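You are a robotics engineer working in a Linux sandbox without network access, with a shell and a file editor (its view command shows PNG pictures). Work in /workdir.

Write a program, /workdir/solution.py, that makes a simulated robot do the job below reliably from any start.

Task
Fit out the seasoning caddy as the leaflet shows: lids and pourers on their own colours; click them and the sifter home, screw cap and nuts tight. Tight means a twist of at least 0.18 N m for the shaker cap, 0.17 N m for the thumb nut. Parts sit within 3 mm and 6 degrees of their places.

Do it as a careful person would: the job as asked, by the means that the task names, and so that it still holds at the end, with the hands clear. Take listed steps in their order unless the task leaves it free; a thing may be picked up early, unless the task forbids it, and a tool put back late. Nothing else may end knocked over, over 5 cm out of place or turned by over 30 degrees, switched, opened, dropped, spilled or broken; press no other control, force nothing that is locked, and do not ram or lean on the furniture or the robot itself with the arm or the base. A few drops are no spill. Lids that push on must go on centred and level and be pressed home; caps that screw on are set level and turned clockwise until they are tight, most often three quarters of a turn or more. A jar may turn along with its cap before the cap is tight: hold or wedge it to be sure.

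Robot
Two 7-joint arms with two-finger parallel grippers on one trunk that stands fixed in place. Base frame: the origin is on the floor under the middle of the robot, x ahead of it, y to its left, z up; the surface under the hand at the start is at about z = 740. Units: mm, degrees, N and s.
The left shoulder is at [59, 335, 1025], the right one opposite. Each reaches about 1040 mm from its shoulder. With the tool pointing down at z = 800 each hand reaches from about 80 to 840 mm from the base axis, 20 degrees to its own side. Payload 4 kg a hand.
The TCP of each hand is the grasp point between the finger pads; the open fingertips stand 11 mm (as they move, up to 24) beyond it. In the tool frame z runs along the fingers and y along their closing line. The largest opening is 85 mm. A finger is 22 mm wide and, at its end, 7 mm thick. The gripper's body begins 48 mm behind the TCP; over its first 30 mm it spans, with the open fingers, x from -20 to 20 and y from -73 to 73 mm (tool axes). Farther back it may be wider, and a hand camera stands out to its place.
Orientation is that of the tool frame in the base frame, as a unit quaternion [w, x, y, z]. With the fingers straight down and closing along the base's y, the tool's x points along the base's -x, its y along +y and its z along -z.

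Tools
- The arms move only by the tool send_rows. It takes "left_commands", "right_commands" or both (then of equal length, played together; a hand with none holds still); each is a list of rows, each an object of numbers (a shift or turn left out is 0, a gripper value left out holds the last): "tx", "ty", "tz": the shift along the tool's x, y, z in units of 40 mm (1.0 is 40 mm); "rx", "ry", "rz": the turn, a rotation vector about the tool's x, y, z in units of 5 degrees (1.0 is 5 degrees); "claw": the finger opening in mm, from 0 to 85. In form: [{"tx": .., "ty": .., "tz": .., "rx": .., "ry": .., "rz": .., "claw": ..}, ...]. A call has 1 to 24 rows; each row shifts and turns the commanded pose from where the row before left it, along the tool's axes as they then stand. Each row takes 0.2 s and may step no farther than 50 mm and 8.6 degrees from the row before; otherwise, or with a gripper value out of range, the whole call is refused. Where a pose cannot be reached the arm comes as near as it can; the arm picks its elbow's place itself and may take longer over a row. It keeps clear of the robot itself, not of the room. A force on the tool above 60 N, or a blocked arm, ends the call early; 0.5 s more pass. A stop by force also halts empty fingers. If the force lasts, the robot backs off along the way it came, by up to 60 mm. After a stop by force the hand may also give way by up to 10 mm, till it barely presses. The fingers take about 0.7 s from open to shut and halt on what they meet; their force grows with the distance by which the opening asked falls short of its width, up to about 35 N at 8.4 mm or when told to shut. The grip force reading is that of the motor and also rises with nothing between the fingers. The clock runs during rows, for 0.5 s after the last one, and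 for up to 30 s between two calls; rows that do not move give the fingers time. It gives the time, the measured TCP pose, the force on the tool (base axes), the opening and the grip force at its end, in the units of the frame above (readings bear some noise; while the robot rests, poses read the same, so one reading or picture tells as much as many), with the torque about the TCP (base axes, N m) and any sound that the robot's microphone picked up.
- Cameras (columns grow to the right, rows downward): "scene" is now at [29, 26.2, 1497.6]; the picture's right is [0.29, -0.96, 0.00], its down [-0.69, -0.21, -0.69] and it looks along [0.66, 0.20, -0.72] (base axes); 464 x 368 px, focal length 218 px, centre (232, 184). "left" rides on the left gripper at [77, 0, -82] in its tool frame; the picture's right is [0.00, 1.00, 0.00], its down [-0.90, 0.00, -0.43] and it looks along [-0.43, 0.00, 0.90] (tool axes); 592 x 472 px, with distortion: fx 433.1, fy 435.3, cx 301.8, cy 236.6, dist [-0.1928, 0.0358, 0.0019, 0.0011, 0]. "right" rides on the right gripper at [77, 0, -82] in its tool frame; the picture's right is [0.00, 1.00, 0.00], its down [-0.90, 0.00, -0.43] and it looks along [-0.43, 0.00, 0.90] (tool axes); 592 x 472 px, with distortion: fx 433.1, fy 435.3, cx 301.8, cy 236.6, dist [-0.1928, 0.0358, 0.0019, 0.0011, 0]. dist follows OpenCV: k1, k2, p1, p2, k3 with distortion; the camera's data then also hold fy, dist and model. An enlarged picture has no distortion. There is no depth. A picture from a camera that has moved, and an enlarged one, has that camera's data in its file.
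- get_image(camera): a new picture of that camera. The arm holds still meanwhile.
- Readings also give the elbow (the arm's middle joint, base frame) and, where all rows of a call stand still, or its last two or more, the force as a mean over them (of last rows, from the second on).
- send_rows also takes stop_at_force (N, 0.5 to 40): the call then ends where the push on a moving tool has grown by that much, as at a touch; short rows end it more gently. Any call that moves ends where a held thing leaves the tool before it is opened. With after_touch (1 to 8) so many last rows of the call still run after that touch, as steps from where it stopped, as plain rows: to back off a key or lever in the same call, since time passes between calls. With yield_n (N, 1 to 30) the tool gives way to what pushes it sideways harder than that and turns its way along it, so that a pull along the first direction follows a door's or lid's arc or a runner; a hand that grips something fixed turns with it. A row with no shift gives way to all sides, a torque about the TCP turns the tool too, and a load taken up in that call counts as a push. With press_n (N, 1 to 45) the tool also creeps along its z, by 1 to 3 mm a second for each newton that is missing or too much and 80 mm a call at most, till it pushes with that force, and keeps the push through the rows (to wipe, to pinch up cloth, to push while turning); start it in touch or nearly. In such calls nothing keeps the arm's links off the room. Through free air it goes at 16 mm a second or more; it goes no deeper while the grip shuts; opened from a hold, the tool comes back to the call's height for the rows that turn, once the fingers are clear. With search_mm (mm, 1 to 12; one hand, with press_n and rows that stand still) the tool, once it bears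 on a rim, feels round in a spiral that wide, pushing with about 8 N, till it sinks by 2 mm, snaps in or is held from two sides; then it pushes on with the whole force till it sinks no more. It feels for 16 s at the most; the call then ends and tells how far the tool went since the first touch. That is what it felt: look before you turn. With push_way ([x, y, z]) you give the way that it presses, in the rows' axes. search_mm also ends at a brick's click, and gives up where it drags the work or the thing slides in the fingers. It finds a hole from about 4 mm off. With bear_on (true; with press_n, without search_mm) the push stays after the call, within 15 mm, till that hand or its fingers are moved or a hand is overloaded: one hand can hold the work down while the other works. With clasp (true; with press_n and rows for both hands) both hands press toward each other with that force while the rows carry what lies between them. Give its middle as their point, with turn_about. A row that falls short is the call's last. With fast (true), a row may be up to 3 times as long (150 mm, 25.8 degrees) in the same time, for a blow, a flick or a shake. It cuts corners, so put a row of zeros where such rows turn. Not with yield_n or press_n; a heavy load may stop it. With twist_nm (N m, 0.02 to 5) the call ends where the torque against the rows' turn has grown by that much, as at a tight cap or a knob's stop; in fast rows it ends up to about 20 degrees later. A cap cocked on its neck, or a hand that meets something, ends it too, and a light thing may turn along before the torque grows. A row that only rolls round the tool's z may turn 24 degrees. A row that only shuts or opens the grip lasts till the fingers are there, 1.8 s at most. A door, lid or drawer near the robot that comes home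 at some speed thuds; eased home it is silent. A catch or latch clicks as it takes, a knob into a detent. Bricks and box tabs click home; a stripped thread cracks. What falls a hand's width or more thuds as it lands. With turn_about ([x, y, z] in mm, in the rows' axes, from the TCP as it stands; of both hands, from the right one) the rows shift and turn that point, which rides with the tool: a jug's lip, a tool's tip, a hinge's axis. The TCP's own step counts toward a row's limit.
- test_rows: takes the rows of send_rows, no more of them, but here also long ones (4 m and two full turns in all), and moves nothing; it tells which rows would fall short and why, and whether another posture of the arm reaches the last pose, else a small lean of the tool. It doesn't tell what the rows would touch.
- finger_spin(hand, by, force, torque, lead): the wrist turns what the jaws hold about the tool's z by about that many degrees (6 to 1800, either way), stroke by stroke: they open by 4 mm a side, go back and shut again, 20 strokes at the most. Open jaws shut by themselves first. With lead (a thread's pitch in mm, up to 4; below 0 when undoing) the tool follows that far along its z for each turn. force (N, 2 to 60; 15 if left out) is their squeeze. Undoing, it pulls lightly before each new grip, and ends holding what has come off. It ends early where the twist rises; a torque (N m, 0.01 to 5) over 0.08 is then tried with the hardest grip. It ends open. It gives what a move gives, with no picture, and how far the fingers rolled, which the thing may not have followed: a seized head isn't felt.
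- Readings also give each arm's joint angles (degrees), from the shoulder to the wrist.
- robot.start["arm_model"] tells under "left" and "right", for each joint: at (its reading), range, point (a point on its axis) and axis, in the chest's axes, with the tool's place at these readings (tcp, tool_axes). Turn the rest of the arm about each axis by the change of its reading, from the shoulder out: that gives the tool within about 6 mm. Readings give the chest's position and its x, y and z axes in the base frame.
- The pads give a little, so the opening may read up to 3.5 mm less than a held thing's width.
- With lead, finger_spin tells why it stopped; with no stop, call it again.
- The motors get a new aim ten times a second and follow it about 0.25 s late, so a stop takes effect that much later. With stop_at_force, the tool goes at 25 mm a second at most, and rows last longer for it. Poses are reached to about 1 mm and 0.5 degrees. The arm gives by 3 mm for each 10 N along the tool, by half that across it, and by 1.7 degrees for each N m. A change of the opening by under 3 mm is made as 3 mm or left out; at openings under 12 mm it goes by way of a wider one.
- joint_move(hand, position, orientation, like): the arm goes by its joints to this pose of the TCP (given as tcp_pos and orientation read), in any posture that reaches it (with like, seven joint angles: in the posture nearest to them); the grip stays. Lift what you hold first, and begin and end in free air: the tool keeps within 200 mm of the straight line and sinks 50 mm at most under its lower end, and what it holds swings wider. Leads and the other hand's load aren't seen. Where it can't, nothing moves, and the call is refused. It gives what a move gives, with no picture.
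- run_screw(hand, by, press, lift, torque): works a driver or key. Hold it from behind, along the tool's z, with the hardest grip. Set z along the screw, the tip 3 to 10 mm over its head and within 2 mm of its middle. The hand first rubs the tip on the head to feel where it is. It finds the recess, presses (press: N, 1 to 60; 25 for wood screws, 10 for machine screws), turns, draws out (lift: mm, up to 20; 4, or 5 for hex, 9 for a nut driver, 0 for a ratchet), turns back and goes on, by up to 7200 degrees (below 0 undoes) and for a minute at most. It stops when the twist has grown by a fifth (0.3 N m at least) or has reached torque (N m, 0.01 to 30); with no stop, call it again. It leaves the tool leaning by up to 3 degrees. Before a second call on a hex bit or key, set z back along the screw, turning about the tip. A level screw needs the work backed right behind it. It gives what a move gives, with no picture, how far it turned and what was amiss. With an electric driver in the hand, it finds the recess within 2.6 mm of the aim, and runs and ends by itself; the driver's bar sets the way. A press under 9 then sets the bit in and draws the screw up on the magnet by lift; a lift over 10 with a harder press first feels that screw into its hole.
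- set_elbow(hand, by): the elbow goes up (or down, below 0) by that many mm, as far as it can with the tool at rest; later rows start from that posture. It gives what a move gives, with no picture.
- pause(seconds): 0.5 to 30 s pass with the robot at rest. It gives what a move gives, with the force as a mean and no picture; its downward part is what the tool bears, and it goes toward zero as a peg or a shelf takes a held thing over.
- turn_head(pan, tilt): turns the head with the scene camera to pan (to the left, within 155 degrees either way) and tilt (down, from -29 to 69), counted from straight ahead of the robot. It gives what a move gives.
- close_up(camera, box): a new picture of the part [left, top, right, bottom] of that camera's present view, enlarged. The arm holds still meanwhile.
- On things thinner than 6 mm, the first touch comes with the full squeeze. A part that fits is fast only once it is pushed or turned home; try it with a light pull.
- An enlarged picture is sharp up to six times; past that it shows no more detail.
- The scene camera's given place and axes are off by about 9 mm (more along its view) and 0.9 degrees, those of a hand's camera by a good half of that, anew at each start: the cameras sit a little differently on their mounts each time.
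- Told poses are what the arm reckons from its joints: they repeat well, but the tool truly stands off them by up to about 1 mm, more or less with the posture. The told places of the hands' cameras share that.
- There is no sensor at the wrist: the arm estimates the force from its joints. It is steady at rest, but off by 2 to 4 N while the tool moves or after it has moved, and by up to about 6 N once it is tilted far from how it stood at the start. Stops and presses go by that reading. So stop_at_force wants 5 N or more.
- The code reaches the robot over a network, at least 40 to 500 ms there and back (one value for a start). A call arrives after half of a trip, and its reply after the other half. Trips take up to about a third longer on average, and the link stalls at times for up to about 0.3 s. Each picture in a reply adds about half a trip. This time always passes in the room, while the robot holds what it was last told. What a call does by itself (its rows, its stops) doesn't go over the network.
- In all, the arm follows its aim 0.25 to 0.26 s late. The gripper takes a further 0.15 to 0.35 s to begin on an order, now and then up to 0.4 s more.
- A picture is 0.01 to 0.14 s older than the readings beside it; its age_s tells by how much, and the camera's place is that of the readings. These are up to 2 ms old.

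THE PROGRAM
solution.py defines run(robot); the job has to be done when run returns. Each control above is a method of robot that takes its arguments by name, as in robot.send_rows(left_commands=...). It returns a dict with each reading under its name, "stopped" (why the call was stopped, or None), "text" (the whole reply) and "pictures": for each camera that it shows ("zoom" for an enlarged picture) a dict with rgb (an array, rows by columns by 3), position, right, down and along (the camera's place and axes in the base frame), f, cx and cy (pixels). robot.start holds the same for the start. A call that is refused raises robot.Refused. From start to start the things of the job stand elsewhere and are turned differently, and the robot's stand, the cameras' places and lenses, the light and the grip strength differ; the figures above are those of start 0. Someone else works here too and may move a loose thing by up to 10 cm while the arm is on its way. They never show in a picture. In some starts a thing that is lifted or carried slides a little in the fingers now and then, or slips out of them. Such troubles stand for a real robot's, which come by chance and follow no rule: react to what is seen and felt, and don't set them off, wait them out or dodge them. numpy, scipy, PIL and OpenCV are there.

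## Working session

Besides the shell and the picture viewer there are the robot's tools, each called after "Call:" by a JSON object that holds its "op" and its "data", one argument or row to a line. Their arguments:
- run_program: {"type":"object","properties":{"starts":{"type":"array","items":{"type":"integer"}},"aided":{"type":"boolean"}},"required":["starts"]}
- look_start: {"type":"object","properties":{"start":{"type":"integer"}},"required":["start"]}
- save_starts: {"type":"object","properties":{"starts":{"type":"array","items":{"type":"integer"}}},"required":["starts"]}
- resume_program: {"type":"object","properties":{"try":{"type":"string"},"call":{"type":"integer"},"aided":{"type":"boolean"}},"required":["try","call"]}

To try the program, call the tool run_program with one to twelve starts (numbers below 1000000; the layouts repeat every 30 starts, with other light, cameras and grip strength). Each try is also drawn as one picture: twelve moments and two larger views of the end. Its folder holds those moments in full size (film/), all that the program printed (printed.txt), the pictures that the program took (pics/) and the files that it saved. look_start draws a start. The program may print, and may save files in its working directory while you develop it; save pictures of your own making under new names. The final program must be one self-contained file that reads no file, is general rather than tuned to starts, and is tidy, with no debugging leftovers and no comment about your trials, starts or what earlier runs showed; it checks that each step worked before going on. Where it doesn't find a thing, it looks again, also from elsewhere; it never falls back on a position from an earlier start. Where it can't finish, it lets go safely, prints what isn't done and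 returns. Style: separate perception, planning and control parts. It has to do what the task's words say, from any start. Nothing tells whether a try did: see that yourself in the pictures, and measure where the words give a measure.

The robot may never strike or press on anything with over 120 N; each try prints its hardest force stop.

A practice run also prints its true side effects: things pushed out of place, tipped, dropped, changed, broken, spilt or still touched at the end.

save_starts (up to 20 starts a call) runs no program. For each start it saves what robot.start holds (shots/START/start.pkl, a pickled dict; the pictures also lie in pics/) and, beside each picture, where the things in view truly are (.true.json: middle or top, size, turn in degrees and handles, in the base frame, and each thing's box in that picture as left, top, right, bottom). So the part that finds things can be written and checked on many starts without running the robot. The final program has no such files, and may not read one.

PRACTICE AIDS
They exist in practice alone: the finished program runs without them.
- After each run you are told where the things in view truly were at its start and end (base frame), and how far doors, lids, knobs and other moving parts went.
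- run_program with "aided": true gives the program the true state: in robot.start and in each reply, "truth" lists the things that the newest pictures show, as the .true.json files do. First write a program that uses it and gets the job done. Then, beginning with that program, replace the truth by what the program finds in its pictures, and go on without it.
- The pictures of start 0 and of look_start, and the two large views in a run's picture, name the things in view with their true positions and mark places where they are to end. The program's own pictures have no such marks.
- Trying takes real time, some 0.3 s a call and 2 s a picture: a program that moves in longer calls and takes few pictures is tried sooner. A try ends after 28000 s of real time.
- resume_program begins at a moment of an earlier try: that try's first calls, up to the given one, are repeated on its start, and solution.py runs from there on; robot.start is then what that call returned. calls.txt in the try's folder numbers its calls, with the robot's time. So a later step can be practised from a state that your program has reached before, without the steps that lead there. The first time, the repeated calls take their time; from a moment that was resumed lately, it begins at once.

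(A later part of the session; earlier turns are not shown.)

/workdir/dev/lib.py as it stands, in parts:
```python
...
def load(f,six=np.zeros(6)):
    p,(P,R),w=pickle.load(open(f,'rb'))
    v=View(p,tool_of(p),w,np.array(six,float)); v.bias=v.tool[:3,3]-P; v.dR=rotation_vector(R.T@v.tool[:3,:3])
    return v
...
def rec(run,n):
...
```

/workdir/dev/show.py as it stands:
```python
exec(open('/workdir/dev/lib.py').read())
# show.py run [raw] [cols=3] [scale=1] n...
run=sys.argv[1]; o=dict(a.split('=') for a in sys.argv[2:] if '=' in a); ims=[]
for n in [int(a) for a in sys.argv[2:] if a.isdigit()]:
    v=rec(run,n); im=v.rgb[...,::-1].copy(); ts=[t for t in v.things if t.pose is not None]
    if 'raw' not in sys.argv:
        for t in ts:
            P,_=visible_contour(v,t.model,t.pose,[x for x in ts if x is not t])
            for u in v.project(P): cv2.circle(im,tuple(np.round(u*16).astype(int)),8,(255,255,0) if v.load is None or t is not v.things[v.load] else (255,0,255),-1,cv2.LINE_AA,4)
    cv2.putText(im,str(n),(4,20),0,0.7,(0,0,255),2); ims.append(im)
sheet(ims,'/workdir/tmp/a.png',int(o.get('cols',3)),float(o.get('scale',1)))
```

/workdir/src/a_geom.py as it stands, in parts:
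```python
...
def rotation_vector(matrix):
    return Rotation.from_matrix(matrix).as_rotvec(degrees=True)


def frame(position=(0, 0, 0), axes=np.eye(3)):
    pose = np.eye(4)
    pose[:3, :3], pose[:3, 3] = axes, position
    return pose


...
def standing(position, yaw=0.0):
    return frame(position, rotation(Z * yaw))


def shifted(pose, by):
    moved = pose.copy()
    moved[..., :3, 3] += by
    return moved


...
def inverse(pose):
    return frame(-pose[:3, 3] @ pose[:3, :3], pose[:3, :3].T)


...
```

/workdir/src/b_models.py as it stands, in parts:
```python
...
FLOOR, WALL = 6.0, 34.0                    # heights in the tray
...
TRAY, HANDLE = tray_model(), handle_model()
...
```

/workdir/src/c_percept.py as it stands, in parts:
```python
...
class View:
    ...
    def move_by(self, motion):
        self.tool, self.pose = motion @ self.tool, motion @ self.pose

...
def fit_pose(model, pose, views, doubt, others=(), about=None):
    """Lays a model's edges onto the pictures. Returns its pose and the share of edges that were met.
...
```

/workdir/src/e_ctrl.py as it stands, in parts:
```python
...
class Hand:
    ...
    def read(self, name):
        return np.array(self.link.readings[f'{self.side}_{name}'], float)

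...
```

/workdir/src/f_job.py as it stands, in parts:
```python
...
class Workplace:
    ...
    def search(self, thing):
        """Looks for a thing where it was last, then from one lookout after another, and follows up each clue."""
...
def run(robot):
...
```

```bash
cd /workdir; sed -n 1,330p src/c_percept.py
```

```text
# ====================================================================== perception

# hue and its spread, least and most saturation, least and most brightness against the table
COLOURS = {
    'green': (125, 35, 0.22, 1.1, 0.02, 3), 'blue': (216, 20, 0.35, 1.1, 0.02, 3),
    'yellow': (42, 12, 0.55, 1.1, 0.05, 3), 'red': (3, 11, 0.60, 1.1, 0.03, 3),
    'pink': (-7, 14, 0.20, 0.80, 0.05, 3), 'black': (0, 999, -1, 0.25, -1, 0.45),
    'brass': (44, 13, 0.50, 1.1, 0.05, 3),
    'bamboo': (35, 9, 0.34, 0.85, 0.12, 3), 'walnut': (21, 13, 0.22, 0.90, 0.04, 1.1)}

CAMERA = frame((77, 0, -82), rotation(Y * -25.5) @ rotation(Z * 90))   # in the tool frame, as built
UNSEEN = 0.4                               # a mask's value behind the fingers and outside the picture


class View:
    """A hand camera's picture, with the hand's pose and the fingers' opening at that time."""

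    def __init__(self, picture, tool, opening, mount):
        self.rgb, self.tool, self.opening = picture['rgb'], tool, opening
        self.pose = tool @ CAMERA @ offset(mount)
        self.focal = np.array([picture['f'], picture.get('fy', picture['f'])])
        self.centre = np.array([picture['cx'], picture['cy']]) - 0.5
        self.lens = np.zeros(5) if picture.get('dist') is None else np.array(picture['dist'], float)
        self.size = np.array(self.rgb.shape[1::-1])
        self.smooth = cv2.GaussianBlur(np.sqrt(self.rgb.astype(np.float32) * 255), (0, 0), 0.7)
        self.masks, self.hsv = {}, None

    @property
    def eye(self):
        return self.pose[:3, 3]

    def move_by(self, motion):
        self.tool, self.pose = motion @ self.tool, motion @ self.pose

    def project(self, points):
        q = (points - self.eye) @ self.pose[:3, :3]
        depth = np.maximum(q[..., 2], 1)
        x, y = q[..., 0] / depth, q[..., 1] / depth
        k1, k2, p1, p2, k3 = self.lens
        r2 = np.minimum(x * x + y * y, 1.6)
        k = 1 + r2 * (k1 + r2 * (k2 + r2 * k3))
        return np.stack([x * k + 2 * p1 * x * y + p2 * (r2 + 2 * x * x),
                         y * k + 2 * p2 * x * y + p1 * (r2 + 2 * y * y)], -1) * self.focal + self.centre

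    def inside(self, pixels, border=4):
        return ((pixels > border) & (pixels < self.size - 1 - border)).all(-1)

    def rays(self, pixels):
        xy = ((pixels - self.centre) / self.focal).reshape(-1, 1, 2)
        xy = cv2.undistortPoints(xy, np.eye(3), self.lens).reshape(-1, 2)
        return np.hstack([xy, np.ones((len(xy), 1))]) @ self.pose[:3, :3].T

    def on_plane(self, pixels, height):
        rays = self.rays(pixels)
        return self.eye + rays * (height - self.eye[2]) / np.minimum(rays[:, 2:], -0.05)

    def clear_of_fingers(self, points):
        back = inverse(self.tool)
        return ~cut_by_boxes(gripper_model(self.opening)[4:], apply(back, points), apply(back, self.eye), 1.2)

    def mask(self, colour):
        """How well each pixel has that colour, from 0 to 1; the grey table sets the white point."""
        if self.hsv is None:
            image = cv2.GaussianBlur(self.rgb.astype(np.float32), (0, 0), 1.0)
            high, low = image.max(2), image.min(2)
            pale = (high - low < 0.33 * high) & (high >= np.percentile(high, 50)) & (low < 250)
            white = np.median(image[pale], axis=0) if pale.sum() > 2000 else np.full(3, 180, np.float32)
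            self.hsv = cv2.split(cv2.cvtColor(image / white, cv2.COLOR_RGB2HSV))
        if colour not in self.masks:
            h, s, v = self.hsv
            if colour == 'dotted':
                size = int(6 * self.focal[0] / (self.eye[2] - TABLE)) // 2 * 2 + 3
                around = cv2.morphologyEx(v, cv2.MORPH_CLOSE, cv2.getStructuringElement(cv2.MORPH_ELLIPSE, (size, size)))
                margins = [(0.85 - v / (around + 1e-3)) / 0.2, (around - 0.5) / 0.1]
            elif colour == 'white':
                size = int(50 * self.focal[0] / (self.eye[2] - TABLE))
                around = cv2.morphologyEx(v, cv2.MORPH_OPEN, np.ones((size, size)))
                margins = [(v / (around + 1e-3) - 1.15) / 0.1, (0.22 - s) / 0.1]
            else:
                hue, spread, s0, s1, v0, v1 = COLOURS[colour]
                margins = [(spread - np.abs(nearest_angle(h, hue) - hue)) / 6, (s - s0) / 0.1, (s1 - s) / 0.1,
                           (v - v0) / 0.04, (v1 - v) / 0.1]
            if colour == 'bamboo':
                chroma = np.where(margins[0] > -0.5, s * v, 0)
                size = int(14 * self.focal[0] / (self.eye[2] - TABLE))
                margins.append((chroma / (cv2.dilate(chroma, np.ones((size, size))) + 1e-3) - 0.7) / 0.4)
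                margins.append((chroma - 0.22) / 0.1)
            mask = np.clip(np.min(margins, axis=0) + 0.5, 0, 1).astype(np.float32)
            for corners in gripper_model(self.opening)[4:]:
                outline = self.project(apply(self.tool, box_points(corners + [[-1], [1]], 10)))
                cv2.fillConvexPoly(mask, cv2.convexHull(outline.astype(np.int32)), UNSEEN)
            self.masks[colour] = mask
        return self.masks[colour]

    def colour_at(self, colour, points):
        """The mask's value where the points appear."""
        uv = self.project(points).astype(np.float32)
        flat = uv.reshape(len(uv), -1, 2)
        values = [cv2.remap(self.mask(colour), part, None, cv2.INTER_LINEAR, borderValue=UNSEEN)
                  for part in np.array_split(flat, len(flat) // 30000 + 1)]
        return np.vstack(values).reshape(uv.shape[:-1])

    def edges_across(self, pixels, normals, reach):
        """For each pixel the strongest edges along its normal: their offsets and their weights."""
        along = normals[:, ::-1] * (-1, 1)
        steps = np.arange(-np.ceil(reach) - 1, np.ceil(reach) + 1.1, 0.5)
        grid = pixels[:, None] + normals[:, None] * steps[:, None]
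        profile = sum(cv2.remap(self.smooth, (grid + k * along[:, None]).astype(np.float32), None, cv2.INTER_LINEAR,
                                borderMode=cv2.BORDER_REPLICATE) for k in (-2, -1, 0, 1, 2)) / 5
        slope = np.linalg.norm(profile[:, 2:] - profile[:, :-2], axis=2)
        a, b, c = slope[:, :-2], slope[:, 1:-1], slope[:, 2:]
        place = steps[2:-2] + 0.25 * (a - c) / np.minimum(a - 2 * b + c, -1e-6)
        weight = np.where((b >= a) & (b > c), b * b / (b * b + 36), 0)
        best = np.argsort(-weight, axis=1)[:, :int(np.clip(reach / 2, 3, 8))]
        return np.take_along_axis(place, best, 1), np.take_along_axis(weight, best, 1)


def tool_of(picture):
    """The hand's pose that follows from the place given for its camera."""
    u, _, vt = np.linalg.svd(np.array([picture['right'], picture['down'], picture['along']], float).T)
    return frame(picture['position'], u @ vt) @ inverse(CAMERA)


def hidden(eye, points, things, margin=1.0):
    """Which of the points lie behind one of the things."""
    behind = np.zeros(len(points), bool)
    for thing in things:
        back = inverse(thing.pose)
        local, local_eye = apply(back, points), apply(back, eye)
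        near = ~behind & cut_by_boxes(bounds(thing.model)[None], local, local_eye, margin)
        behind[near] = thing.model.hides(local[near], local_eye, margin)
    return behind


def visible_contour(view, model, pose, others):
    """The model's edge points and their directions that the view shows, in the base frame."""
    points, tangents = model.contour(apply(inverse(pose), view.eye))
    points, tangents = apply(pose, points), tangents @ pose[:3, :3].T
    seen = view.inside(view.project(points)) & view.clear_of_fingers(points)
    seen[seen] = ~hidden(view.eye, points[seen], others)
    return points[seen], tangents[seen]


class EdgeFit:
    """The edges near a model's contour, and how the contour moves with each unknown."""

    def __init__(self):
        self.blocks = []

    def add(self, view, points, tangents, motions, spread):
        """motions: the points' motion per unknown, each scaled to that unknown's present doubt."""
        if len(points) < 4:
            return
        pixels = view.project(points)
        normals = unit(view.project(points + 0.1 * tangents) - pixels)[:, ::-1] * (1, -1)
        jacobian = np.stack([((view.project(points + 0.01 * m) - pixels) * normals).sum(1) * 100 for m in motions], 1)
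        reach = np.clip(2.5 * np.percentile(np.linalg.norm(jacobian * spread, axis=1), 90), 3, 60)
        place, weight = view.edges_across(pixels, normals, reach)
        pad = ((0, 0), (0, 8 - place.shape[1]))
        scale = np.maximum(1, 0.25 * view.focal[0] / np.linalg.norm(points - view.eye, axis=1))[:, None]
        self.blocks.append((jacobian / scale, np.pad(place, pad) / scale, np.pad(weight, pad)))

    def solve(self, at, spread):
        """The best step of the unknowns (in units of their prior doubt), and the share of edges met."""
        if not self.blocks:
            return 0 * at, 0.0
        jacobian, place, weight = (np.vstack(part) for part in zip(*self.blocks))
        rows = np.arange(len(place))

        def match(step, width):
            miss = place - (jacobian @ step)[:, None]
            agreement = weight * np.exp(-0.5 * (miss / width) ** 2)
            best = agreement.argmax(1)
            return miss[rows, best], agreement[rows, best]

        def descend(step, widths):
            for width in widths:
                miss, agreement = match(step, width)
                weighted = jacobian.T * agreement * 0.3 / width ** 2
                step = step + np.linalg.solve(weighted @ jacobian + np.eye(len(at)), weighted @ miss - at - step)
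            return 0.3 * match(step, 0.8)[1].sum() - 0.5 * ((at + step) ** 2).sum(), step

        coarse = max(0.8, 0.15 * np.percentile(np.linalg.norm(jacobian * spread, axis=1), 80))
        starts = np.zeros((1, len(at)))
        if coarse > 0.8 or spread > 0.9:
            trials = np.random.default_rng(0).uniform(-2.2, 2.2, (400 * len(at), len(at))) * spread
            few = rows[::len(rows) // 200 + 1]
            miss = place[few].astype(np.float32) - (trials @ jacobian[few].T).astype(np.float32)[..., None]
            score = (weight[few].astype(np.float32) * np.exp(-0.5 * (miss / coarse) ** 2)).max(2).sum(1)
            starts = np.vstack([starts, trials[np.argsort(-score)[:10]]])
        widths = np.geomspace(coarse * 1.3, 0.7, 8)
        step = max((descend(start, widths) for start in starts), key=lambda result: result[0])[1]
        return step, float(match(step, 1.0)[1].mean())


def motions_about(points, about, doubt):
    """How points move for each shift along, and each turn about, the axes of a frame."""
    axes, arm = about[:3, :3].T, points - about[:3, 3]
    ways = [np.tile(axis, (len(points), 1)) for axis in axes] + [np.radians(np.cross(axis, arm)) for axis in axes]
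    return [way * size for way, size in zip(ways, doubt) if size > 0]


def fit_pose(model, pose, views, doubt, others=(), about=None):
    """Lays a model's edges onto the pictures. Returns its pose and the share of edges that were met.

    doubt: how far the pose may be off, as three shifts and three turns in the frame `about`.
    """
    about = frame(pose[:3, 3]) if about is None else about
    doubt = np.array(doubt, float)
    unknowns, result, support = np.zeros((doubt > 0).sum()), pose, 0.0
    for spread in (1.0, 0.25, 0.05):
        fit = EdgeFit()
        for view in views:
            points, tangents = visible_contour(view, model, result, others)
            centre = shifted(about, apply(result @ inverse(pose), about[:3, 3]) - about[:3, 3])
            fit.add(view, points, tangents, motions_about(points, centre, doubt), spread)
        step, support = fit.solve(unknowns, spread)
        unknowns = unknowns + step
        six = np.zeros(6)
        six[doubt > 0] = unknowns * doubt[doubt > 0]
        result = about @ offset(six) @ inverse(about) @ pose
    return result, support


def remeasure(thing, view, doubt, others):
    """A thing's pose after a slide on what it rests on, and the share of edges that bear it out."""
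    joined = thing.joined()
    model = Assembly([(part.model, inverse(thing.pose) @ part.pose) for part in [thing, *joined]])
    spin = 0 if isinstance(thing.model, Lathe) and thing.is_upright else doubt / 3
    return fit_pose(model, thing.pose, [view], (doubt, doubt, 0, 0, 0, spin),
                    [other for other in others if other not in joined], frame(thing.middle))


def divider_seen(view, divider, pose, others, sinkings):
    """A divider's pose in a view from the side, where it may be that much lower than thought or tipped."""
    fits = [fit_pose(divider.model, shifted(pose, -Z * sunk), [view], (2, 0.7, 2.5, 1, 2, 0.3), others,
                     shifted(pose, Z * (DIVIDER_HEIGHT / 2 - sunk))) for sunk in sinkings]
    note('divider', *[(round(s, 2), (inverse(pose) @ p)[:3, 3].round(1).tolist(), round(rotation_vector((inverse(pose) @ p)[:3, :3])[1], 1).item()) for p, s in fits])
    return max(fits, key=lambda fit: fit[1])


def calibrate(views, tray_pose, tray_doubt, mount):
    """Finds how a camera sits on its hand, and the tray's pose, from views of the tray from all sides."""
    tray_doubt, mount_doubt = np.array(tray_doubt, float), np.array([4, 4, 8, 0.6, 0.6, 0.6])
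    tray_six, mount_six, result = np.zeros(6), np.array(mount, float), tray_pose
    for spread in (1.0, 0.5, 0.2, 0.1, 0.03):
        fit = EdgeFit()
        for view in views:
            view.pose = view.tool @ CAMERA @ offset(mount_six)
            points, tangents = visible_contour(view, TRAY, result, ())
            fit.add(view, points, tangents, motions_about(points, frame(result[:3, 3]), tray_doubt)
                    + [-m for m in motions_about(points, view.pose, mount_doubt)], spread)
        free = tray_doubt > 0
        step, support = fit.solve(np.hstack([tray_six[free] / tray_doubt[free], mount_six / mount_doubt]), spread)
        tray_six[free] += step[:4] * tray_doubt[free]
        mount_six += step[4:] * mount_doubt
        result = shifted(turned(tray_pose, tray_six[3:], tray_pose[:3, 3]), tray_six[:3])
    return mount_six, result, support


def colour_template(model, axes):
    """Points inside a part's coloured piece, and two rings just outside it, for the part turned by axes."""
    patch = model.patch @ axes.T
    core = model.patch[np.random.default_rng(0).choice(len(patch), 48)]
    middle = (model.patch.min(0) + model.patch.max(0)) / 2
    core = (core + np.clip(middle - core, -2, 2)) @ axes.T
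    hull = patch[ConvexHull(patch[:, :2]).vertices] * (1, 1, 0)
    rim = np.vstack([np.linspace(a, b, int(np.linalg.norm(b - a) / 2) + 1) for a, b in zip(hull, np.roll(hull, -1, 0))])
    rim = rim[np.linspace(0, len(rim) - 1, 24).astype(int)]
    rim = rim + 5 * unit(np.cross(np.roll(rim, -1, 0) - np.roll(rim, 1, 0), Z))
    return core, np.stack([rim + Z * patch[:, 2].min(), rim + Z * patch[:, 2].max()])


def colour_scores(view, thing, axes, positions):
    """How well the colour fills the part's outline, and no more than that, at each of the positions."""
    def seen(points):
        return view.colour_at(thing.colour, positions.reshape(-1, *[1] * (points.ndim - 1), 3) + points)

    if thing.colour == 'dotted':
        holes, between = (np.vstack([circle(int(r * 3)) * r for r in radii]) + Z * SIFTER.height
                          for radii in ((6.7, 12.8), (9.8, 17, 18.5)))
        return 2 * seen(holes @ axes.T).mean(1) - 4 * seen(between @ axes.T).mean(1)
    core, halo = colour_template(thing.model, axes)
    score = seen(core).mean(1) * (1 - seen(halo).min(1).mean(1))
    patch = thing.model.patch
    if isinstance(thing.model, Solid) and thing.model is not TRAY:
        end = patch[patch[:, 0] > patch[:, 0].max() - 2]
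        for side in (1, -1):
            tips = np.array([(side * end[:, 0].max(), 0, z) for z in (end[:, 2].min(), end[:, 2].max())])
            within, beyond = (seen((tips + X * side * step) @ axes.T) for step in (-7, 7))
            score = score * (0.5 + 0.5 * within.mean(1) * (1 - beyond.min(1)))
    return score


def sightings(view, thing, base, others=(), near=None, within=0.0):
    """Where a thing that stands at the height `base` may be in a view, as (merit, pose), the best first."""
    patch = thing.model.patch
    is_round = isinstance(thing.model, Lathe)
    rows, columns = np.nonzero(view.mask(thing.colour) > 0.5)
    if not len(rows):
        return []
    level = patch[:, 2].max() if thing.colour == 'dotted' else (patch[:, 2].min() + patch[:, 2].max()) / 2
    spots = view.on_plane(np.stack([columns, rows], 1).astype(float), base + level)[:, :2]
    if near is not None:
        spots = spots[np.linalg.norm(spots - near[:2], axis=1) < within]
    pitch = 1.0 if thing.colour == 'dotted' else np.clip(np.ptp(patch[:, 1]) / 14, 3, 10)
    spots = np.unique(np.round(spots / pitch), axis=0) * pitch
    if not len(spots):
        return []
    positions = np.hstack([spots, np.full((len(spots), 1), base)])
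    yaws = [0] if is_round else np.arange(0, 180, 3)
    scores = np.array([colour_scores(view, thing, rotation(Z * yaw), positions) for yaw in yaws])
    score, yaw = scores.max(0), np.array(yaws)[scores.argmax(0)]
    found, least = [], max(0.15, 0.5 * score.max())
    while score.max() > least and len(found) < 5:
        best = score.argmax()
        doubt = (pitch / 2 + 2, pitch / 2 + 2, 0, 0, 0, 0 if is_round else 2)
        pose, support = fit_pose(thing.model, standing(positions[best], yaw[best]), [view], doubt, others)
        found.append((support * colour_scores(view, thing, pose[:3, :3], pose[None, :3, 3])[0], pose))
        score[np.linalg.norm(positions - positions[best], axis=1) < 22] = 0
    return sorted(found, key=lambda item: -item[0])


def overlaps(thing, pose, other):
    """Whether a thing at that pose would take up the place of another."""
    if other.model in (TRAY, RACK, LEAFLET):
        return False
    inside = apply(inverse(other.pose) @ pose, thing.model.patch)
    low, high = other.model.patch.min(0) - 3, other.model.patch.max(0) + 3
    if isinstance(other.model, Lathe):
```

```bash
cd /workdir; sed -n 330,543p src/c_percept.py; python3 dev/show.py 033_start3 cols=3 scale=1.1 28 44 45 46 48 62
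```

```text
    if isinstance(other.model, Lathe):
        return (np.hypot(inside[:, 0], inside[:, 1]) < other.model.radius - 3).any()
    return ((inside > low) & (inside < high))[:, :2].all(1).mean() > 0.15


def like(thing, pose):
    """Of the poses that look the same as this upright one, that which is turned most like the thing was."""
    if thing.pose is None:
        return pose
    if isinstance(thing.model, Lathe):
        return frame(pose[:3, 3], thing.pose[:3, :3])
    return pose if pose[:3, 0] @ thing.pose[:3, 0] > 0 else pose @ standing((0, 0, 0), 180)


def identify(views, wanted, known, near=None, within=0.0):
    """Gives each wanted thing that shows in the views its pose; the surest sightings are taken first."""
    kinds = {(thing.model, thing.colour): thing for thing in wanted}
    found = [(merit, kind, pose) for kind, thing in kinds.items() for view in views
             for merit, pose in sightings(view, thing, thing.base, known, near, within)]
    placed = []
    for merit, kind, pose in sorted(found, key=lambda item: -item[0]):
        thing = next((t for t in wanted if (t.model, t.colour) == kind and t not in placed), None)
        if thing and merit > 0.33 and not any(overlaps(thing, pose, other) for other in [*known, *placed]):
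            note('found', thing.name, merit, pose[:3, 3], heading(pose[:3, 0]))
            thing.pose = like(thing, pose)
            placed.append(thing)
    return placed


def faces_front(view, tray_pose):
    """Whether the brass plate lies on the side that the tray's pose takes for the front."""
    plate = np.array([(x, -y, WALL) for x in range(-24, 25, 6) for y in (73, 76)], float)
    front, back = (view.colour_at('walnut', apply(tray_pose, plate * (1, s, 1))[None]).mean() for s in (1, -1))
    return front < back + 0.2


def tray_guesses(view, tray):
    """Poses that a tray which has been moved may have, filled or not; the likeliest first."""
    rim = np.vstack([line((-109, y, WALL), (109, y, WALL), 12) for y in (74, -74)]
                    + [line((x * end, -y, WALL), (x * end, y, WALL), 8) for end in (1, -1) for x, y in ((109, 74), (125, 12), (160, 12))])
    outside = np.vstack([line((-109, y, 0), (109, y, 0), 12) for y in (100, -100)] + [[(150 * s, 45 * t, 0)] * 4 for s, t in SIDES])
    shifts = np.stack(np.meshgrid(*[np.arange(-130, 131, 5.0)] * 2, 0), -1).reshape(-1, 1, 3)
    poses = [turned(tray.pose, Z * yaw, tray.position) for yaw in range(-30, 31, 3)]
    scores = np.array([view.colour_at('walnut', shifts + apply(pose, rim)).mean(1)
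                       - view.colour_at('walnut', shifts + apply(pose, outside)).mean(1) for pose in poses])
    return [shifted(poses[yaw], shifts[scores[yaw].argmax(), 0]) for yaw in np.argsort(-scores.max(1))[:3]]


class Outline:
    """What a view tells of a thing's outline near a spot: where its colour shows, and where it could."""

    def __init__(self, view, thing, known, spot):
        reach = np.linalg.norm(np.ptp(np.vstack(thing.model.lumps), axis=0)) / 2 + 18
        distance = np.linalg.norm(spot - view.eye)
        self.view, self.size = view, 72 if reach < 70 else 110
        self.pitch = 2 * reach * view.focal[0] / distance / self.size
        self.corner = view.project(spot) - self.pitch * self.size / 2
        pixels = self.corner + self.pitch * np.indices((self.size, self.size)).reshape(2, -1).T[:, ::-1]
        rays = unit(view.rays(pixels))
        in_front, far = (view.eye + rays * depth for depth in (distance - 8, 2 * distance))
        colour = view.colour_at(tint(thing), far[:, None])[:, 0]
        telling = view.inside(pixels) & view.clear_of_fingers(far) & ~hidden(view.eye, in_front, known)
        telling &= ~((colour > 0.3) & hidden(view.eye, far, lookalikes(thing, known), 2.0))
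        self.weight, self.colour = (part.reshape(self.size, -1).astype(np.float32) for part in (telling, telling * colour))

    def agreement(self, model, poses):
        """For each pose, the area that outline and colour share, and the area of both together."""
        corners = [np.einsum('nij,kj->nki', poses[:, :3, :3], lump) + poses[:, None, :3, 3] for lump in model.lumps]
        corners = [np.round((self.view.project(c) - self.corner) / self.pitch * 8).astype(np.int32) for c in corners]
        shared, covered = np.zeros((2, len(poses)))
        for index in range(len(poses)):
            canvas = np.zeros((self.size, self.size), np.float32)
            for lump in corners:
                cv2.fillConvexPoly(canvas, cv2.convexHull(lump[index]), 1, shift=3)
            shared[index], covered[index] = np.vdot(canvas, self.colour), np.vdot(canvas, self.weight)
        return shared, covered + 0.6 * (self.colour.sum() - shared) + 1


def tint(thing):
    return 'white' if thing.colour == 'dotted' else thing.colour


def lookalikes(thing, known):
    """The known things that may show this one's colour."""
    kin = next((group for group in (('yellow', 'brass', 'bamboo'), ('red', 'pink')) if thing.colour in group), ())
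    return [other for other in known if other.colour in (thing.colour, 'printed', *kin)]


def clues(view, thing, known):
    """The spots where a view shows a thing's colour that the known things don't account for, the likeliest first."""
    rows, columns = np.nonzero(view.mask(tint(thing)) > 0.5)
    if not len(rows):
        return []
    spare = ~hidden(view.eye, view.on_plane(np.stack([columns, rows], 1).astype(float), TABLE), lookalikes(thing, known), 3.0)
    image = np.zeros(view.rgb.shape[:2], np.uint8)
    image[rows[spare], columns[spare]] = 1
    image = cv2.morphologyEx(image, cv2.MORPH_OPEN, np.ones((3, 3)))
    _, _, stats, centres = cv2.connectedComponentsWithStats(cv2.morphologyEx(image, cv2.MORPH_CLOSE, np.ones((7, 7))))
    sides = np.sort(np.ptp(np.vstack(thing.model.lumps), axis=0))
    shares = stats[1:, cv2.CC_STAT_AREA] * ((view.eye[2] - TABLE) / view.focal[0]) ** 2 / (0.75 * sides[1] * sides[2])
    return [view.on_plane(centres[1:][index][None], TABLE + 20)[0]
            for index in np.argsort(np.abs(np.log(shares))) if 0.15 < shares[index] < 4]


def middle_of_colour(views, thing, known, spot):
    """The middle of the space near a spot that has the thing's colour in all views."""
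    reach = np.ptp(np.vstack(thing.model.lumps), axis=0).max() / 2 + 25
    across = np.linspace(-reach, reach, 25)
    grid = np.stack(np.meshgrid(spot[0] + across, spot[1] + across, np.arange(TABLE - 20, TABLE + 130, 5)), -1).reshape(-1, 3)
    weight = np.ones(len(grid))
    for view in views:
        weight *= view.colour_at(tint(thing), grid[:, None])[:, 0] + 0.03
        likely = weight > 0.01
        beyond = view.eye + 2 * (grid[likely] - view.eye)
        weight[likely] *= np.where(hidden(view.eye, beyond, lookalikes(thing, known), 2.0), 0.25, 1)
    weight = weight ** 3 + 1e-30
    return weight @ grid / weight.sum()


class Hunt:
    """Finds the pose of a thing that lies anyhow near a spot: by its outline in several views, then by its edges."""

    def __init__(self, views, thing, known, spot):
        self.views, self.model, self.known = views, thing.model, known
        self.corners = np.vstack(thing.model.lumps)
        self.centre = frame((self.corners.min(0) + self.corners.max(0)) / 2)
        self.middle = middle_of_colour(views, thing, known, spot)
        self.outlines = [Outline(view, thing, known, self.middle) for view in views]
        self.random = np.random.default_rng(0)

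    def overlap(self, poses):
        poses = np.array(poses)
        shared, whole = np.sum([outline.agreement(self.model, poses) for outline in self.outlines], axis=0)
        sunk = TABLE - (poses[:, 2, :3] @ self.corners.T + poses[:, 2, 3:]).min(1)
        return shared / whole - 0.01 * np.maximum(sunk - 1, 0)

    def nudged(self, pose, six):
        return pose @ self.centre @ offset(six) @ inverse(self.centre)

    def first_guesses(self):
        """The few attitudes that cover the colour best and differ from each other."""
        is_round = isinstance(self.model, Lathe)
        poses = [frame(self.middle, rotation(Z * yaw) @ rotation(X * roll)) @ inverse(self.centre)
                 for roll in range(0, 181, 30) for yaw in range(0, 360, 360 if is_round and roll % 180 == 0 else 15)]
        picked, axes = [], [2] if is_round else [0, 2]
        for index in np.argsort(-self.overlap(poses)):
            if all(np.abs(np.diag(poses[index][:3, :3].T @ other[:3, :3])[axes]).min() < 0.85 for other in picked):
                picked.append(poses[index])
        return picked[:5]

    def climb(self, pose):
        """A random search for the best overlap nearby."""
        scale = (4, 4, 5, 12, 12, 0) if isinstance(self.model, Lathe) else (14, 5, 5, 12, 7, 7)
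        for spread in np.geomspace(1.1, 0.15, 9):
            steps = self.random.normal(size=(36, 6)) * spread * scale
            scores = self.overlap([self.nudged(pose, step) for step in steps])
            best = steps[np.argsort(-scores)]
            poses = [self.nudged(pose, step) for step in (0 * best[0], best[0], best[:6].mean(0), 2 * best[:6].mean(0))]
            pose = poses[np.argmax(self.overlap(poses))]
        return pose

    def candidates(self):
        """Rough poses, with those that have the same outline."""
        rough = [self.climb(pose) for pose in self.first_guesses()]
        rough = [rough[index] for index in np.argsort(-self.overlap(rough))[:3]]
        if self.model is HANDLE:
            level = standing((rough[0] @ self.centre)[:3, 3], heading(rough[0][:3, 0])) @ inverse(self.centre)
            rolled = [self.nudged(level, (0, 0, 0, roll, 0, 0)) for roll in range(-105, 106, 15)]
            return [pose for pose in rolled if apply(pose, HANDLE.cloud)[:, 2].min() > TABLE - 20] or rough
        return rough + [self.climb(self.nudged(pose, (0, 0, 0, 180, 0, 0))) for pose in rough]

    def best(self):
        """The likeliest pose and its merit, from 0 to 1."""
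        doubt, results = (2, 2, 2, 5, 5, 0) if isinstance(self.model, Lathe) else (2.5, 2, 3, 5, 2, 2), []
        for pose in self.candidates():
            for _ in range(2):
                pose, support = fit_pose(self.model, pose, self.views, doubt, self.known, pose @ self.centre)
            count = sum(len(visible_contour(view, self.model, pose, self.known)[0]) for view in self.views)
            share = max(self.overlap([pose])[0], 0)
            results.append((count * (support - 0.25) * share ** 2, settled(self.model, pose), support * share))
        return max(results, key=lambda result: result[0])[1:]


def settled(model, pose):
    """A found pose, made exact where the part plainly stands, lies level or rests on the table."""
    middle, axes, up = bounds(model).mean(0), pose[:3, :3], pose[2, :3]
    is_round = isinstance(model, Lathe)
    for face in (Z, -Z, unit(up * (1, 1, 0)) if is_round else Y * np.sign(up[1])):
        if angle_between(face, up) < 6:
            axes = rotation(swing(axes @ face, Z)) @ axes
    if is_round:
        axes = rotation(Z * heading(axes[:, 2])) @ rotation(Y * angle_between(axes[:, 2], Z))
    pose = frame(apply(pose, middle) - axes @ middle, axes)
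    gap = apply(pose, model.cloud)[:, 2].min() - TABLE
    return shifted(pose, -Z * gap) if gap < 3.5 else pose


def likely_spots(views, thing, known, near):
    """The clues of all views, without repeats; those that are close to `near` come earlier."""
    spots = []
    for rank in sorted([(index + np.linalg.norm((spot - near)[:2]) / 50, *spot) for view in views
                        for index, spot in enumerate(clues(view, thing, known))]):
        if all(np.linalg.norm(rank[1:] - spot) > 25 for spot in spots):
            spots.append(np.array(rank[1:]))
    return spots


def find_anyhow(views, thing, known, near):
    """The likeliest pose of a thing that may lie anyhow and anywhere in the views, and its merit."""
    hunts = [Hunt(views, thing, known, spot) for spot in likely_spots(views, thing, known, near)[:8]]
    hunts.sort(key=lambda hunt: -hunt.overlap(hunt.first_guesses()[:1])[0])
    return max((hunt.best() for hunt in hunts[:3]), key=lambda result: result[1], default=(None, 0.0))
```

View /workdir/tmp/a.png

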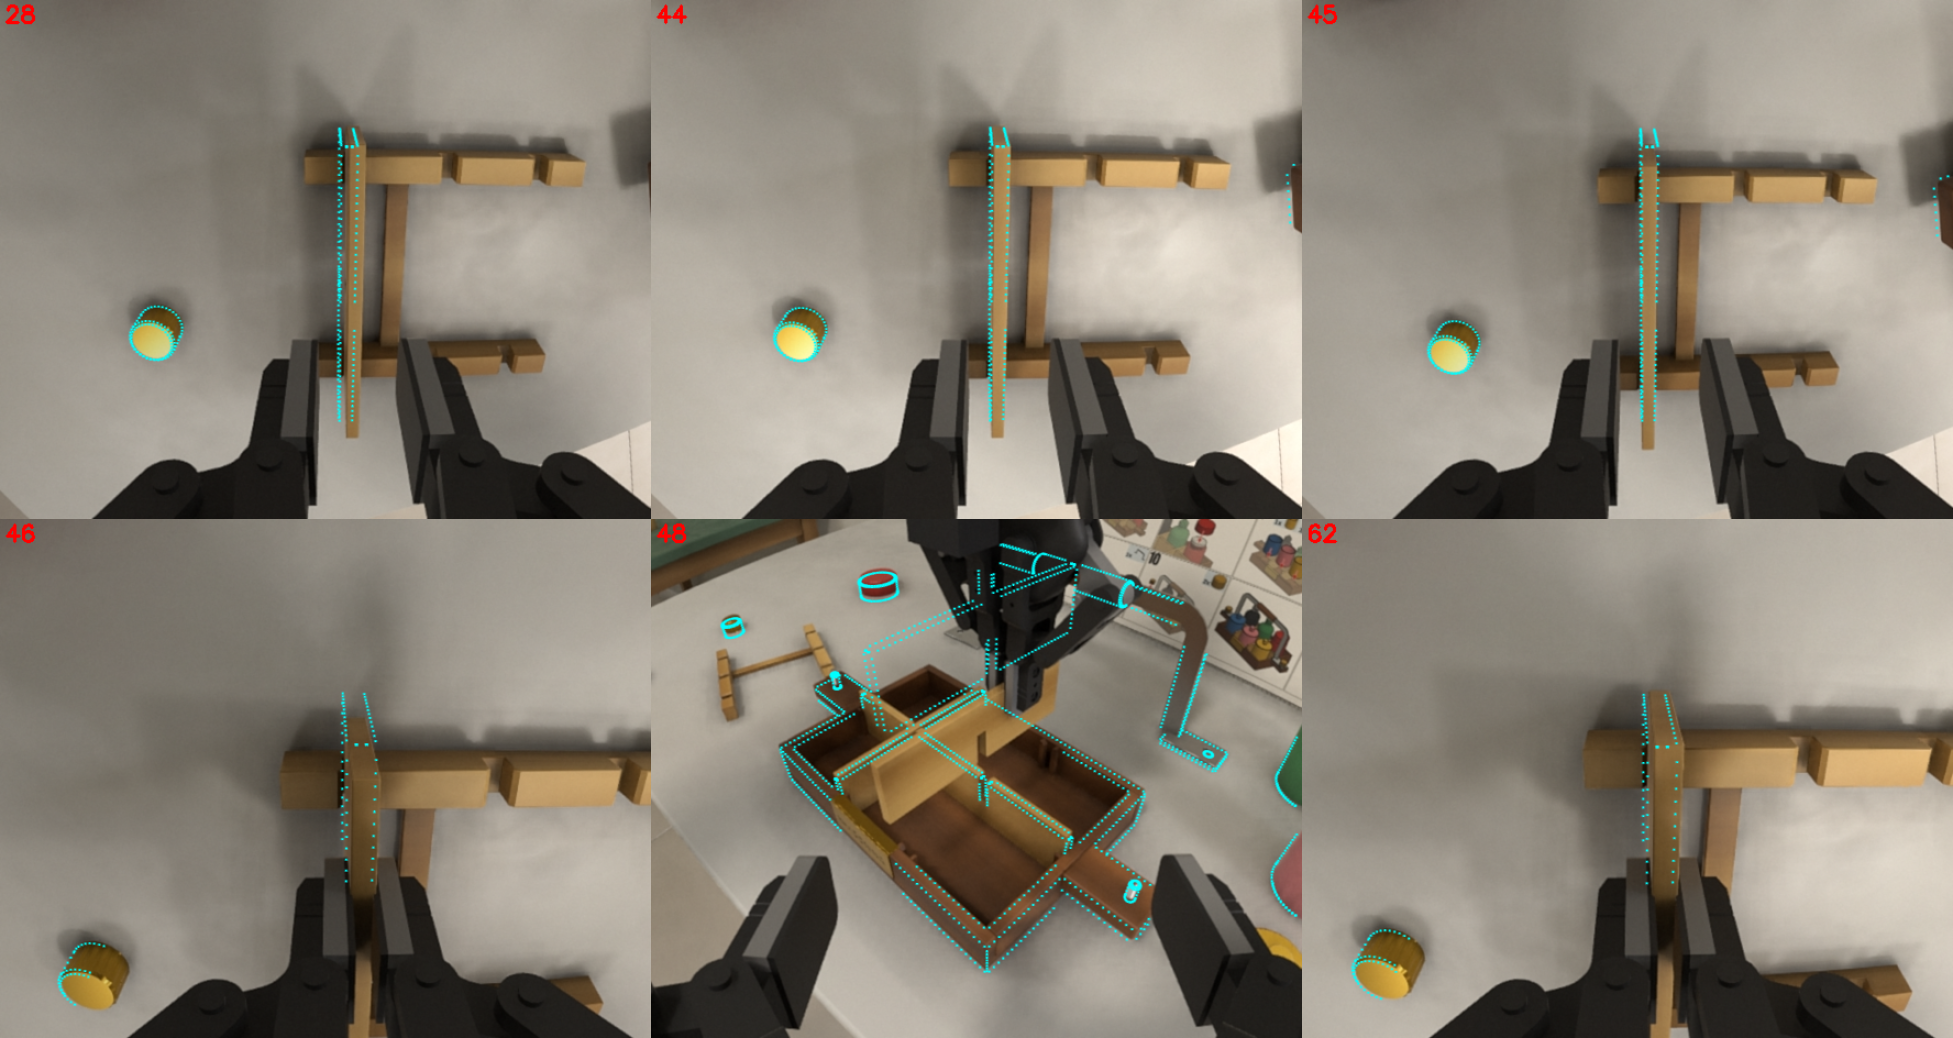

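```bash
cd /workdir; cat > tmp/p.py <<'E'
exec(open('/workdir/dev/lib.py').read())
import re
def run_one(run,n):
    v=rec(run,n); T=v.things; cur=pickle.load(open(f'runs/{run}/v/{n-1:03d}.pkl','rb')); li=cur['load']; d=T[li]
    tray=T[0]; 
    # predicted pose: goal + 64
    best=None
    for pl in ([standing(Z*FLOOR,a) for a in (0,180)] if li==2 else [standing((x,0,FLOOR),a) for x in (-36,36) for a in (90,270)]):
        g=tray.pose@pl; q=cur['tool']@cur['grip']; e=np.linalg.norm((g-q)[:2,3])+100*np.linalg.norm((g-q)[:3,0])
        if best is None or e<best[0]: best=(e,g)
    pose=shifted(best[1],Z*64); d.pose=pose
    seen,s=fit_pose(TRAY,tray.pose,[v],(2.5,2.5,2,.3,.3,.4),[t for t in T if t is not tray]); v.move_by(tray.pose@inverse(seen))
    out=[]
    for dx,inj in ((2,0),(4.5,0),(4.5,7),(4.5,-7)):
        p0=pose@frame(X*inj)
        p,s=fit_pose(d.model,p0,[v],(dx,.7,2.5,1,2,.3),[t for t in T if t is not d],shifted(p0,Z*21))
        out.append('%.2f %s %.1f'%(s,(inverse(pose)@p)[:3,3].round(1),rotation_vector((inverse(pose)@p)[:3,:3])[1]))
    print(run[-2:],n,' | '.join(out))
for s in (3,0,1,5,7,9):
    L=[l for l in open(f'runs/033_start{s}/log.txt') if 'slide to -2.50 48' in l]
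    for l in L: run_one(f'033_start{s}',int(re.search(r' p(\d+)',l).group(1)))
E
python3 tmp/p.py | sed 's/  */ /g'
```

```text
t3 19 0.68 [0.5 0.4 0.2] -0.3 | 0.68 [0.5 0.4 0.2] -0.3 | 0.68 [0.5 0.4 0.1] -0.3 | 0.68 [0.4 0.4 0.2] -0.3
t3 25 0.60 [ 1.3 -0.6 0.5] 0.2 | 0.61 [ 1.3 -0.6 0.6] 0.2 | 0.61 [ 1.4 -0.5 0.7] 0.2 | 0.61 [ 1.2 -0.7 0.5] 0.2
t3 31 0.65 [ 1.5 -0.6 0.7] 0.3 | 0.65 [ 1.5 -0.5 0.8] 0.3 | 0.65 [ 1.6 -0.5 0.9] 0.3 | 0.65 [ 1.5 -0.6 0.7] 0.3
t3 48 0.51 [ 4.4 -0. -2. ] -0.6 | 0.64 [ 7.5 1.3 -0.3] 0.4 | 0.64 [ 7.6 1.3 -0.2] 0.4 | 0.42 [-0.2 0.6 -1.2] -0.2
t3 64 0.63 [0.3 0.7 0.2] 0.5 | 0.63 [0.3 0.7 0.3] 0.5 | 0.63 [0.4 0.8 0.3] 0.5 | 0.63 [0.2 0.7 0.2] 0.5
t0 19 0.63 [1.5 0.5 1. ] -0.1 | 0.63 [1.5 0.5 1. ] -0.1 | 0.63 [1.5 0.5 1. ] -0.2 | 0.63 [1.4 0.6 1.1] -0.1
t0 25 0.58 [-0.1 -0.3 -0.8] 3.1 | 0.58 [-0.1 -0.2 -0.8] 3.1 | 0.58 [-0. -0.2 -0.7] 3.1 | 0.58 [-0.1 -0.3 -0.8] 3.2
t0 31 0.53 [ 2. -0.6 2.4] -0.2 | 0.54 [ 2.1 -0.5 2.5] -0.2 | 0.54 [ 2.2 -0.4 2.5] -0.3 | 0.53 [ 2. -0.5 2.4] -0.2
t1 19 0.63 [-0.5 -0.1 -0.1] -0.1 | 0.63 [-0.6 -0.1 -0.2] -0.1 | 0.63 [-0.5 -0.2 -0.1] -0.1 | 0.63 [-0.6 -0.1 -0.2] -0.1
t1 25 0.68 [0.9 0.2 0.7] -0.2 | 0.68 [1. 0.2 0.6] -0.2 | 0.68 [1. 0.3 0.6] -0.3 | 0.68 [0.9 0.1 0.7] -0.2
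t1 31 0.69 [-0.4 -0.3 0.2] -0.5 | 0.69 [-0.5 -0.3 0.2] -0.4 | 0.68 [-0.4 -0.3 0.2] -0.5 | 0.69 [-0.5 -0.4 0.3] -0.5
t5 19 0.59 [2. 0.1 1.1] 0.5 | 0.59 [2.1 0.1 1.1] 0.5 | 0.59 [2.2 0.1 1. ] 0.4 | 0.59 [2.1 0.1 1.1] 0.5
t5 25 0.61 [-0.2 -0.5 0.2] 0.3 | 0.61 [-0.2 -0.5 0.2] 0.3 | 0.62 [-0.1 -0.5 0.2] 0.3 | 0.61 [-0.3 -0.6 0.1] 0.3
t5 31 0.65 [ 0.8 -0.8 0.1] 0.3 | 0.65 [ 0.9 -0.7 0.2] 0.3 | 0.65 [ 0.9 -0.7 0.3] 0.3 | 0.65 [ 0.8 -0.8 0.1] 0.3
t7 19 0.68 [ 0.3 -0.5 -0. ] 0.3 | 0.68 [ 0.3 -0.5 -0. ] 0.3 | 0.68 [ 0.4 -0.5 -0.1] 0.3 | 0.68 [ 0.3 -0.5 -0. ] 0.3
t7 25 0.69 [-0.3 0.1 0.4] 0.3 | 0.69 [-0.3 0.1 0.4] 0.3 | 0.69 [-0.2 0.1 0.5] 0.3 | 0.69 [-0.4 -0. 0.3] 0.3
t7 31 0.65 [ 0.1 -0.6 1.3] 0.1 | 0.65 [ 0.1 -0.5 1.4] 0.1 | 0.65 [ 0.2 -0.5 1.5] 0.1 | 0.66 [ 0. -0.6 1.3] 0.1
t9 19 0.61 [0.2 0.8 0.7] -0.1 | 0.60 [0.1 0.8 0.7] -0.1 | 0.61 [0.2 0.8 0.7] -0.1 | 0.61 [0.1 0.8 0.7] -0.1
t9 25 0.64 [1.2 0.2 0.7] -0.5 | 0.64 [1.2 0.2 0.7] -0.5 | 0.64 [1.3 0.3 0.8] -0.5 | 0.64 [1.1 0.1 0.6] -0.5
t9 31 0.59 [1.2 0.3 0.3] 0.1 | 0.59 [1.3 0.3 0.3] 0.1 | 0.59 [1.3 0.3 0.3] 0.0 | 0.59 [1.2 0.2 0.2] 0.1
```

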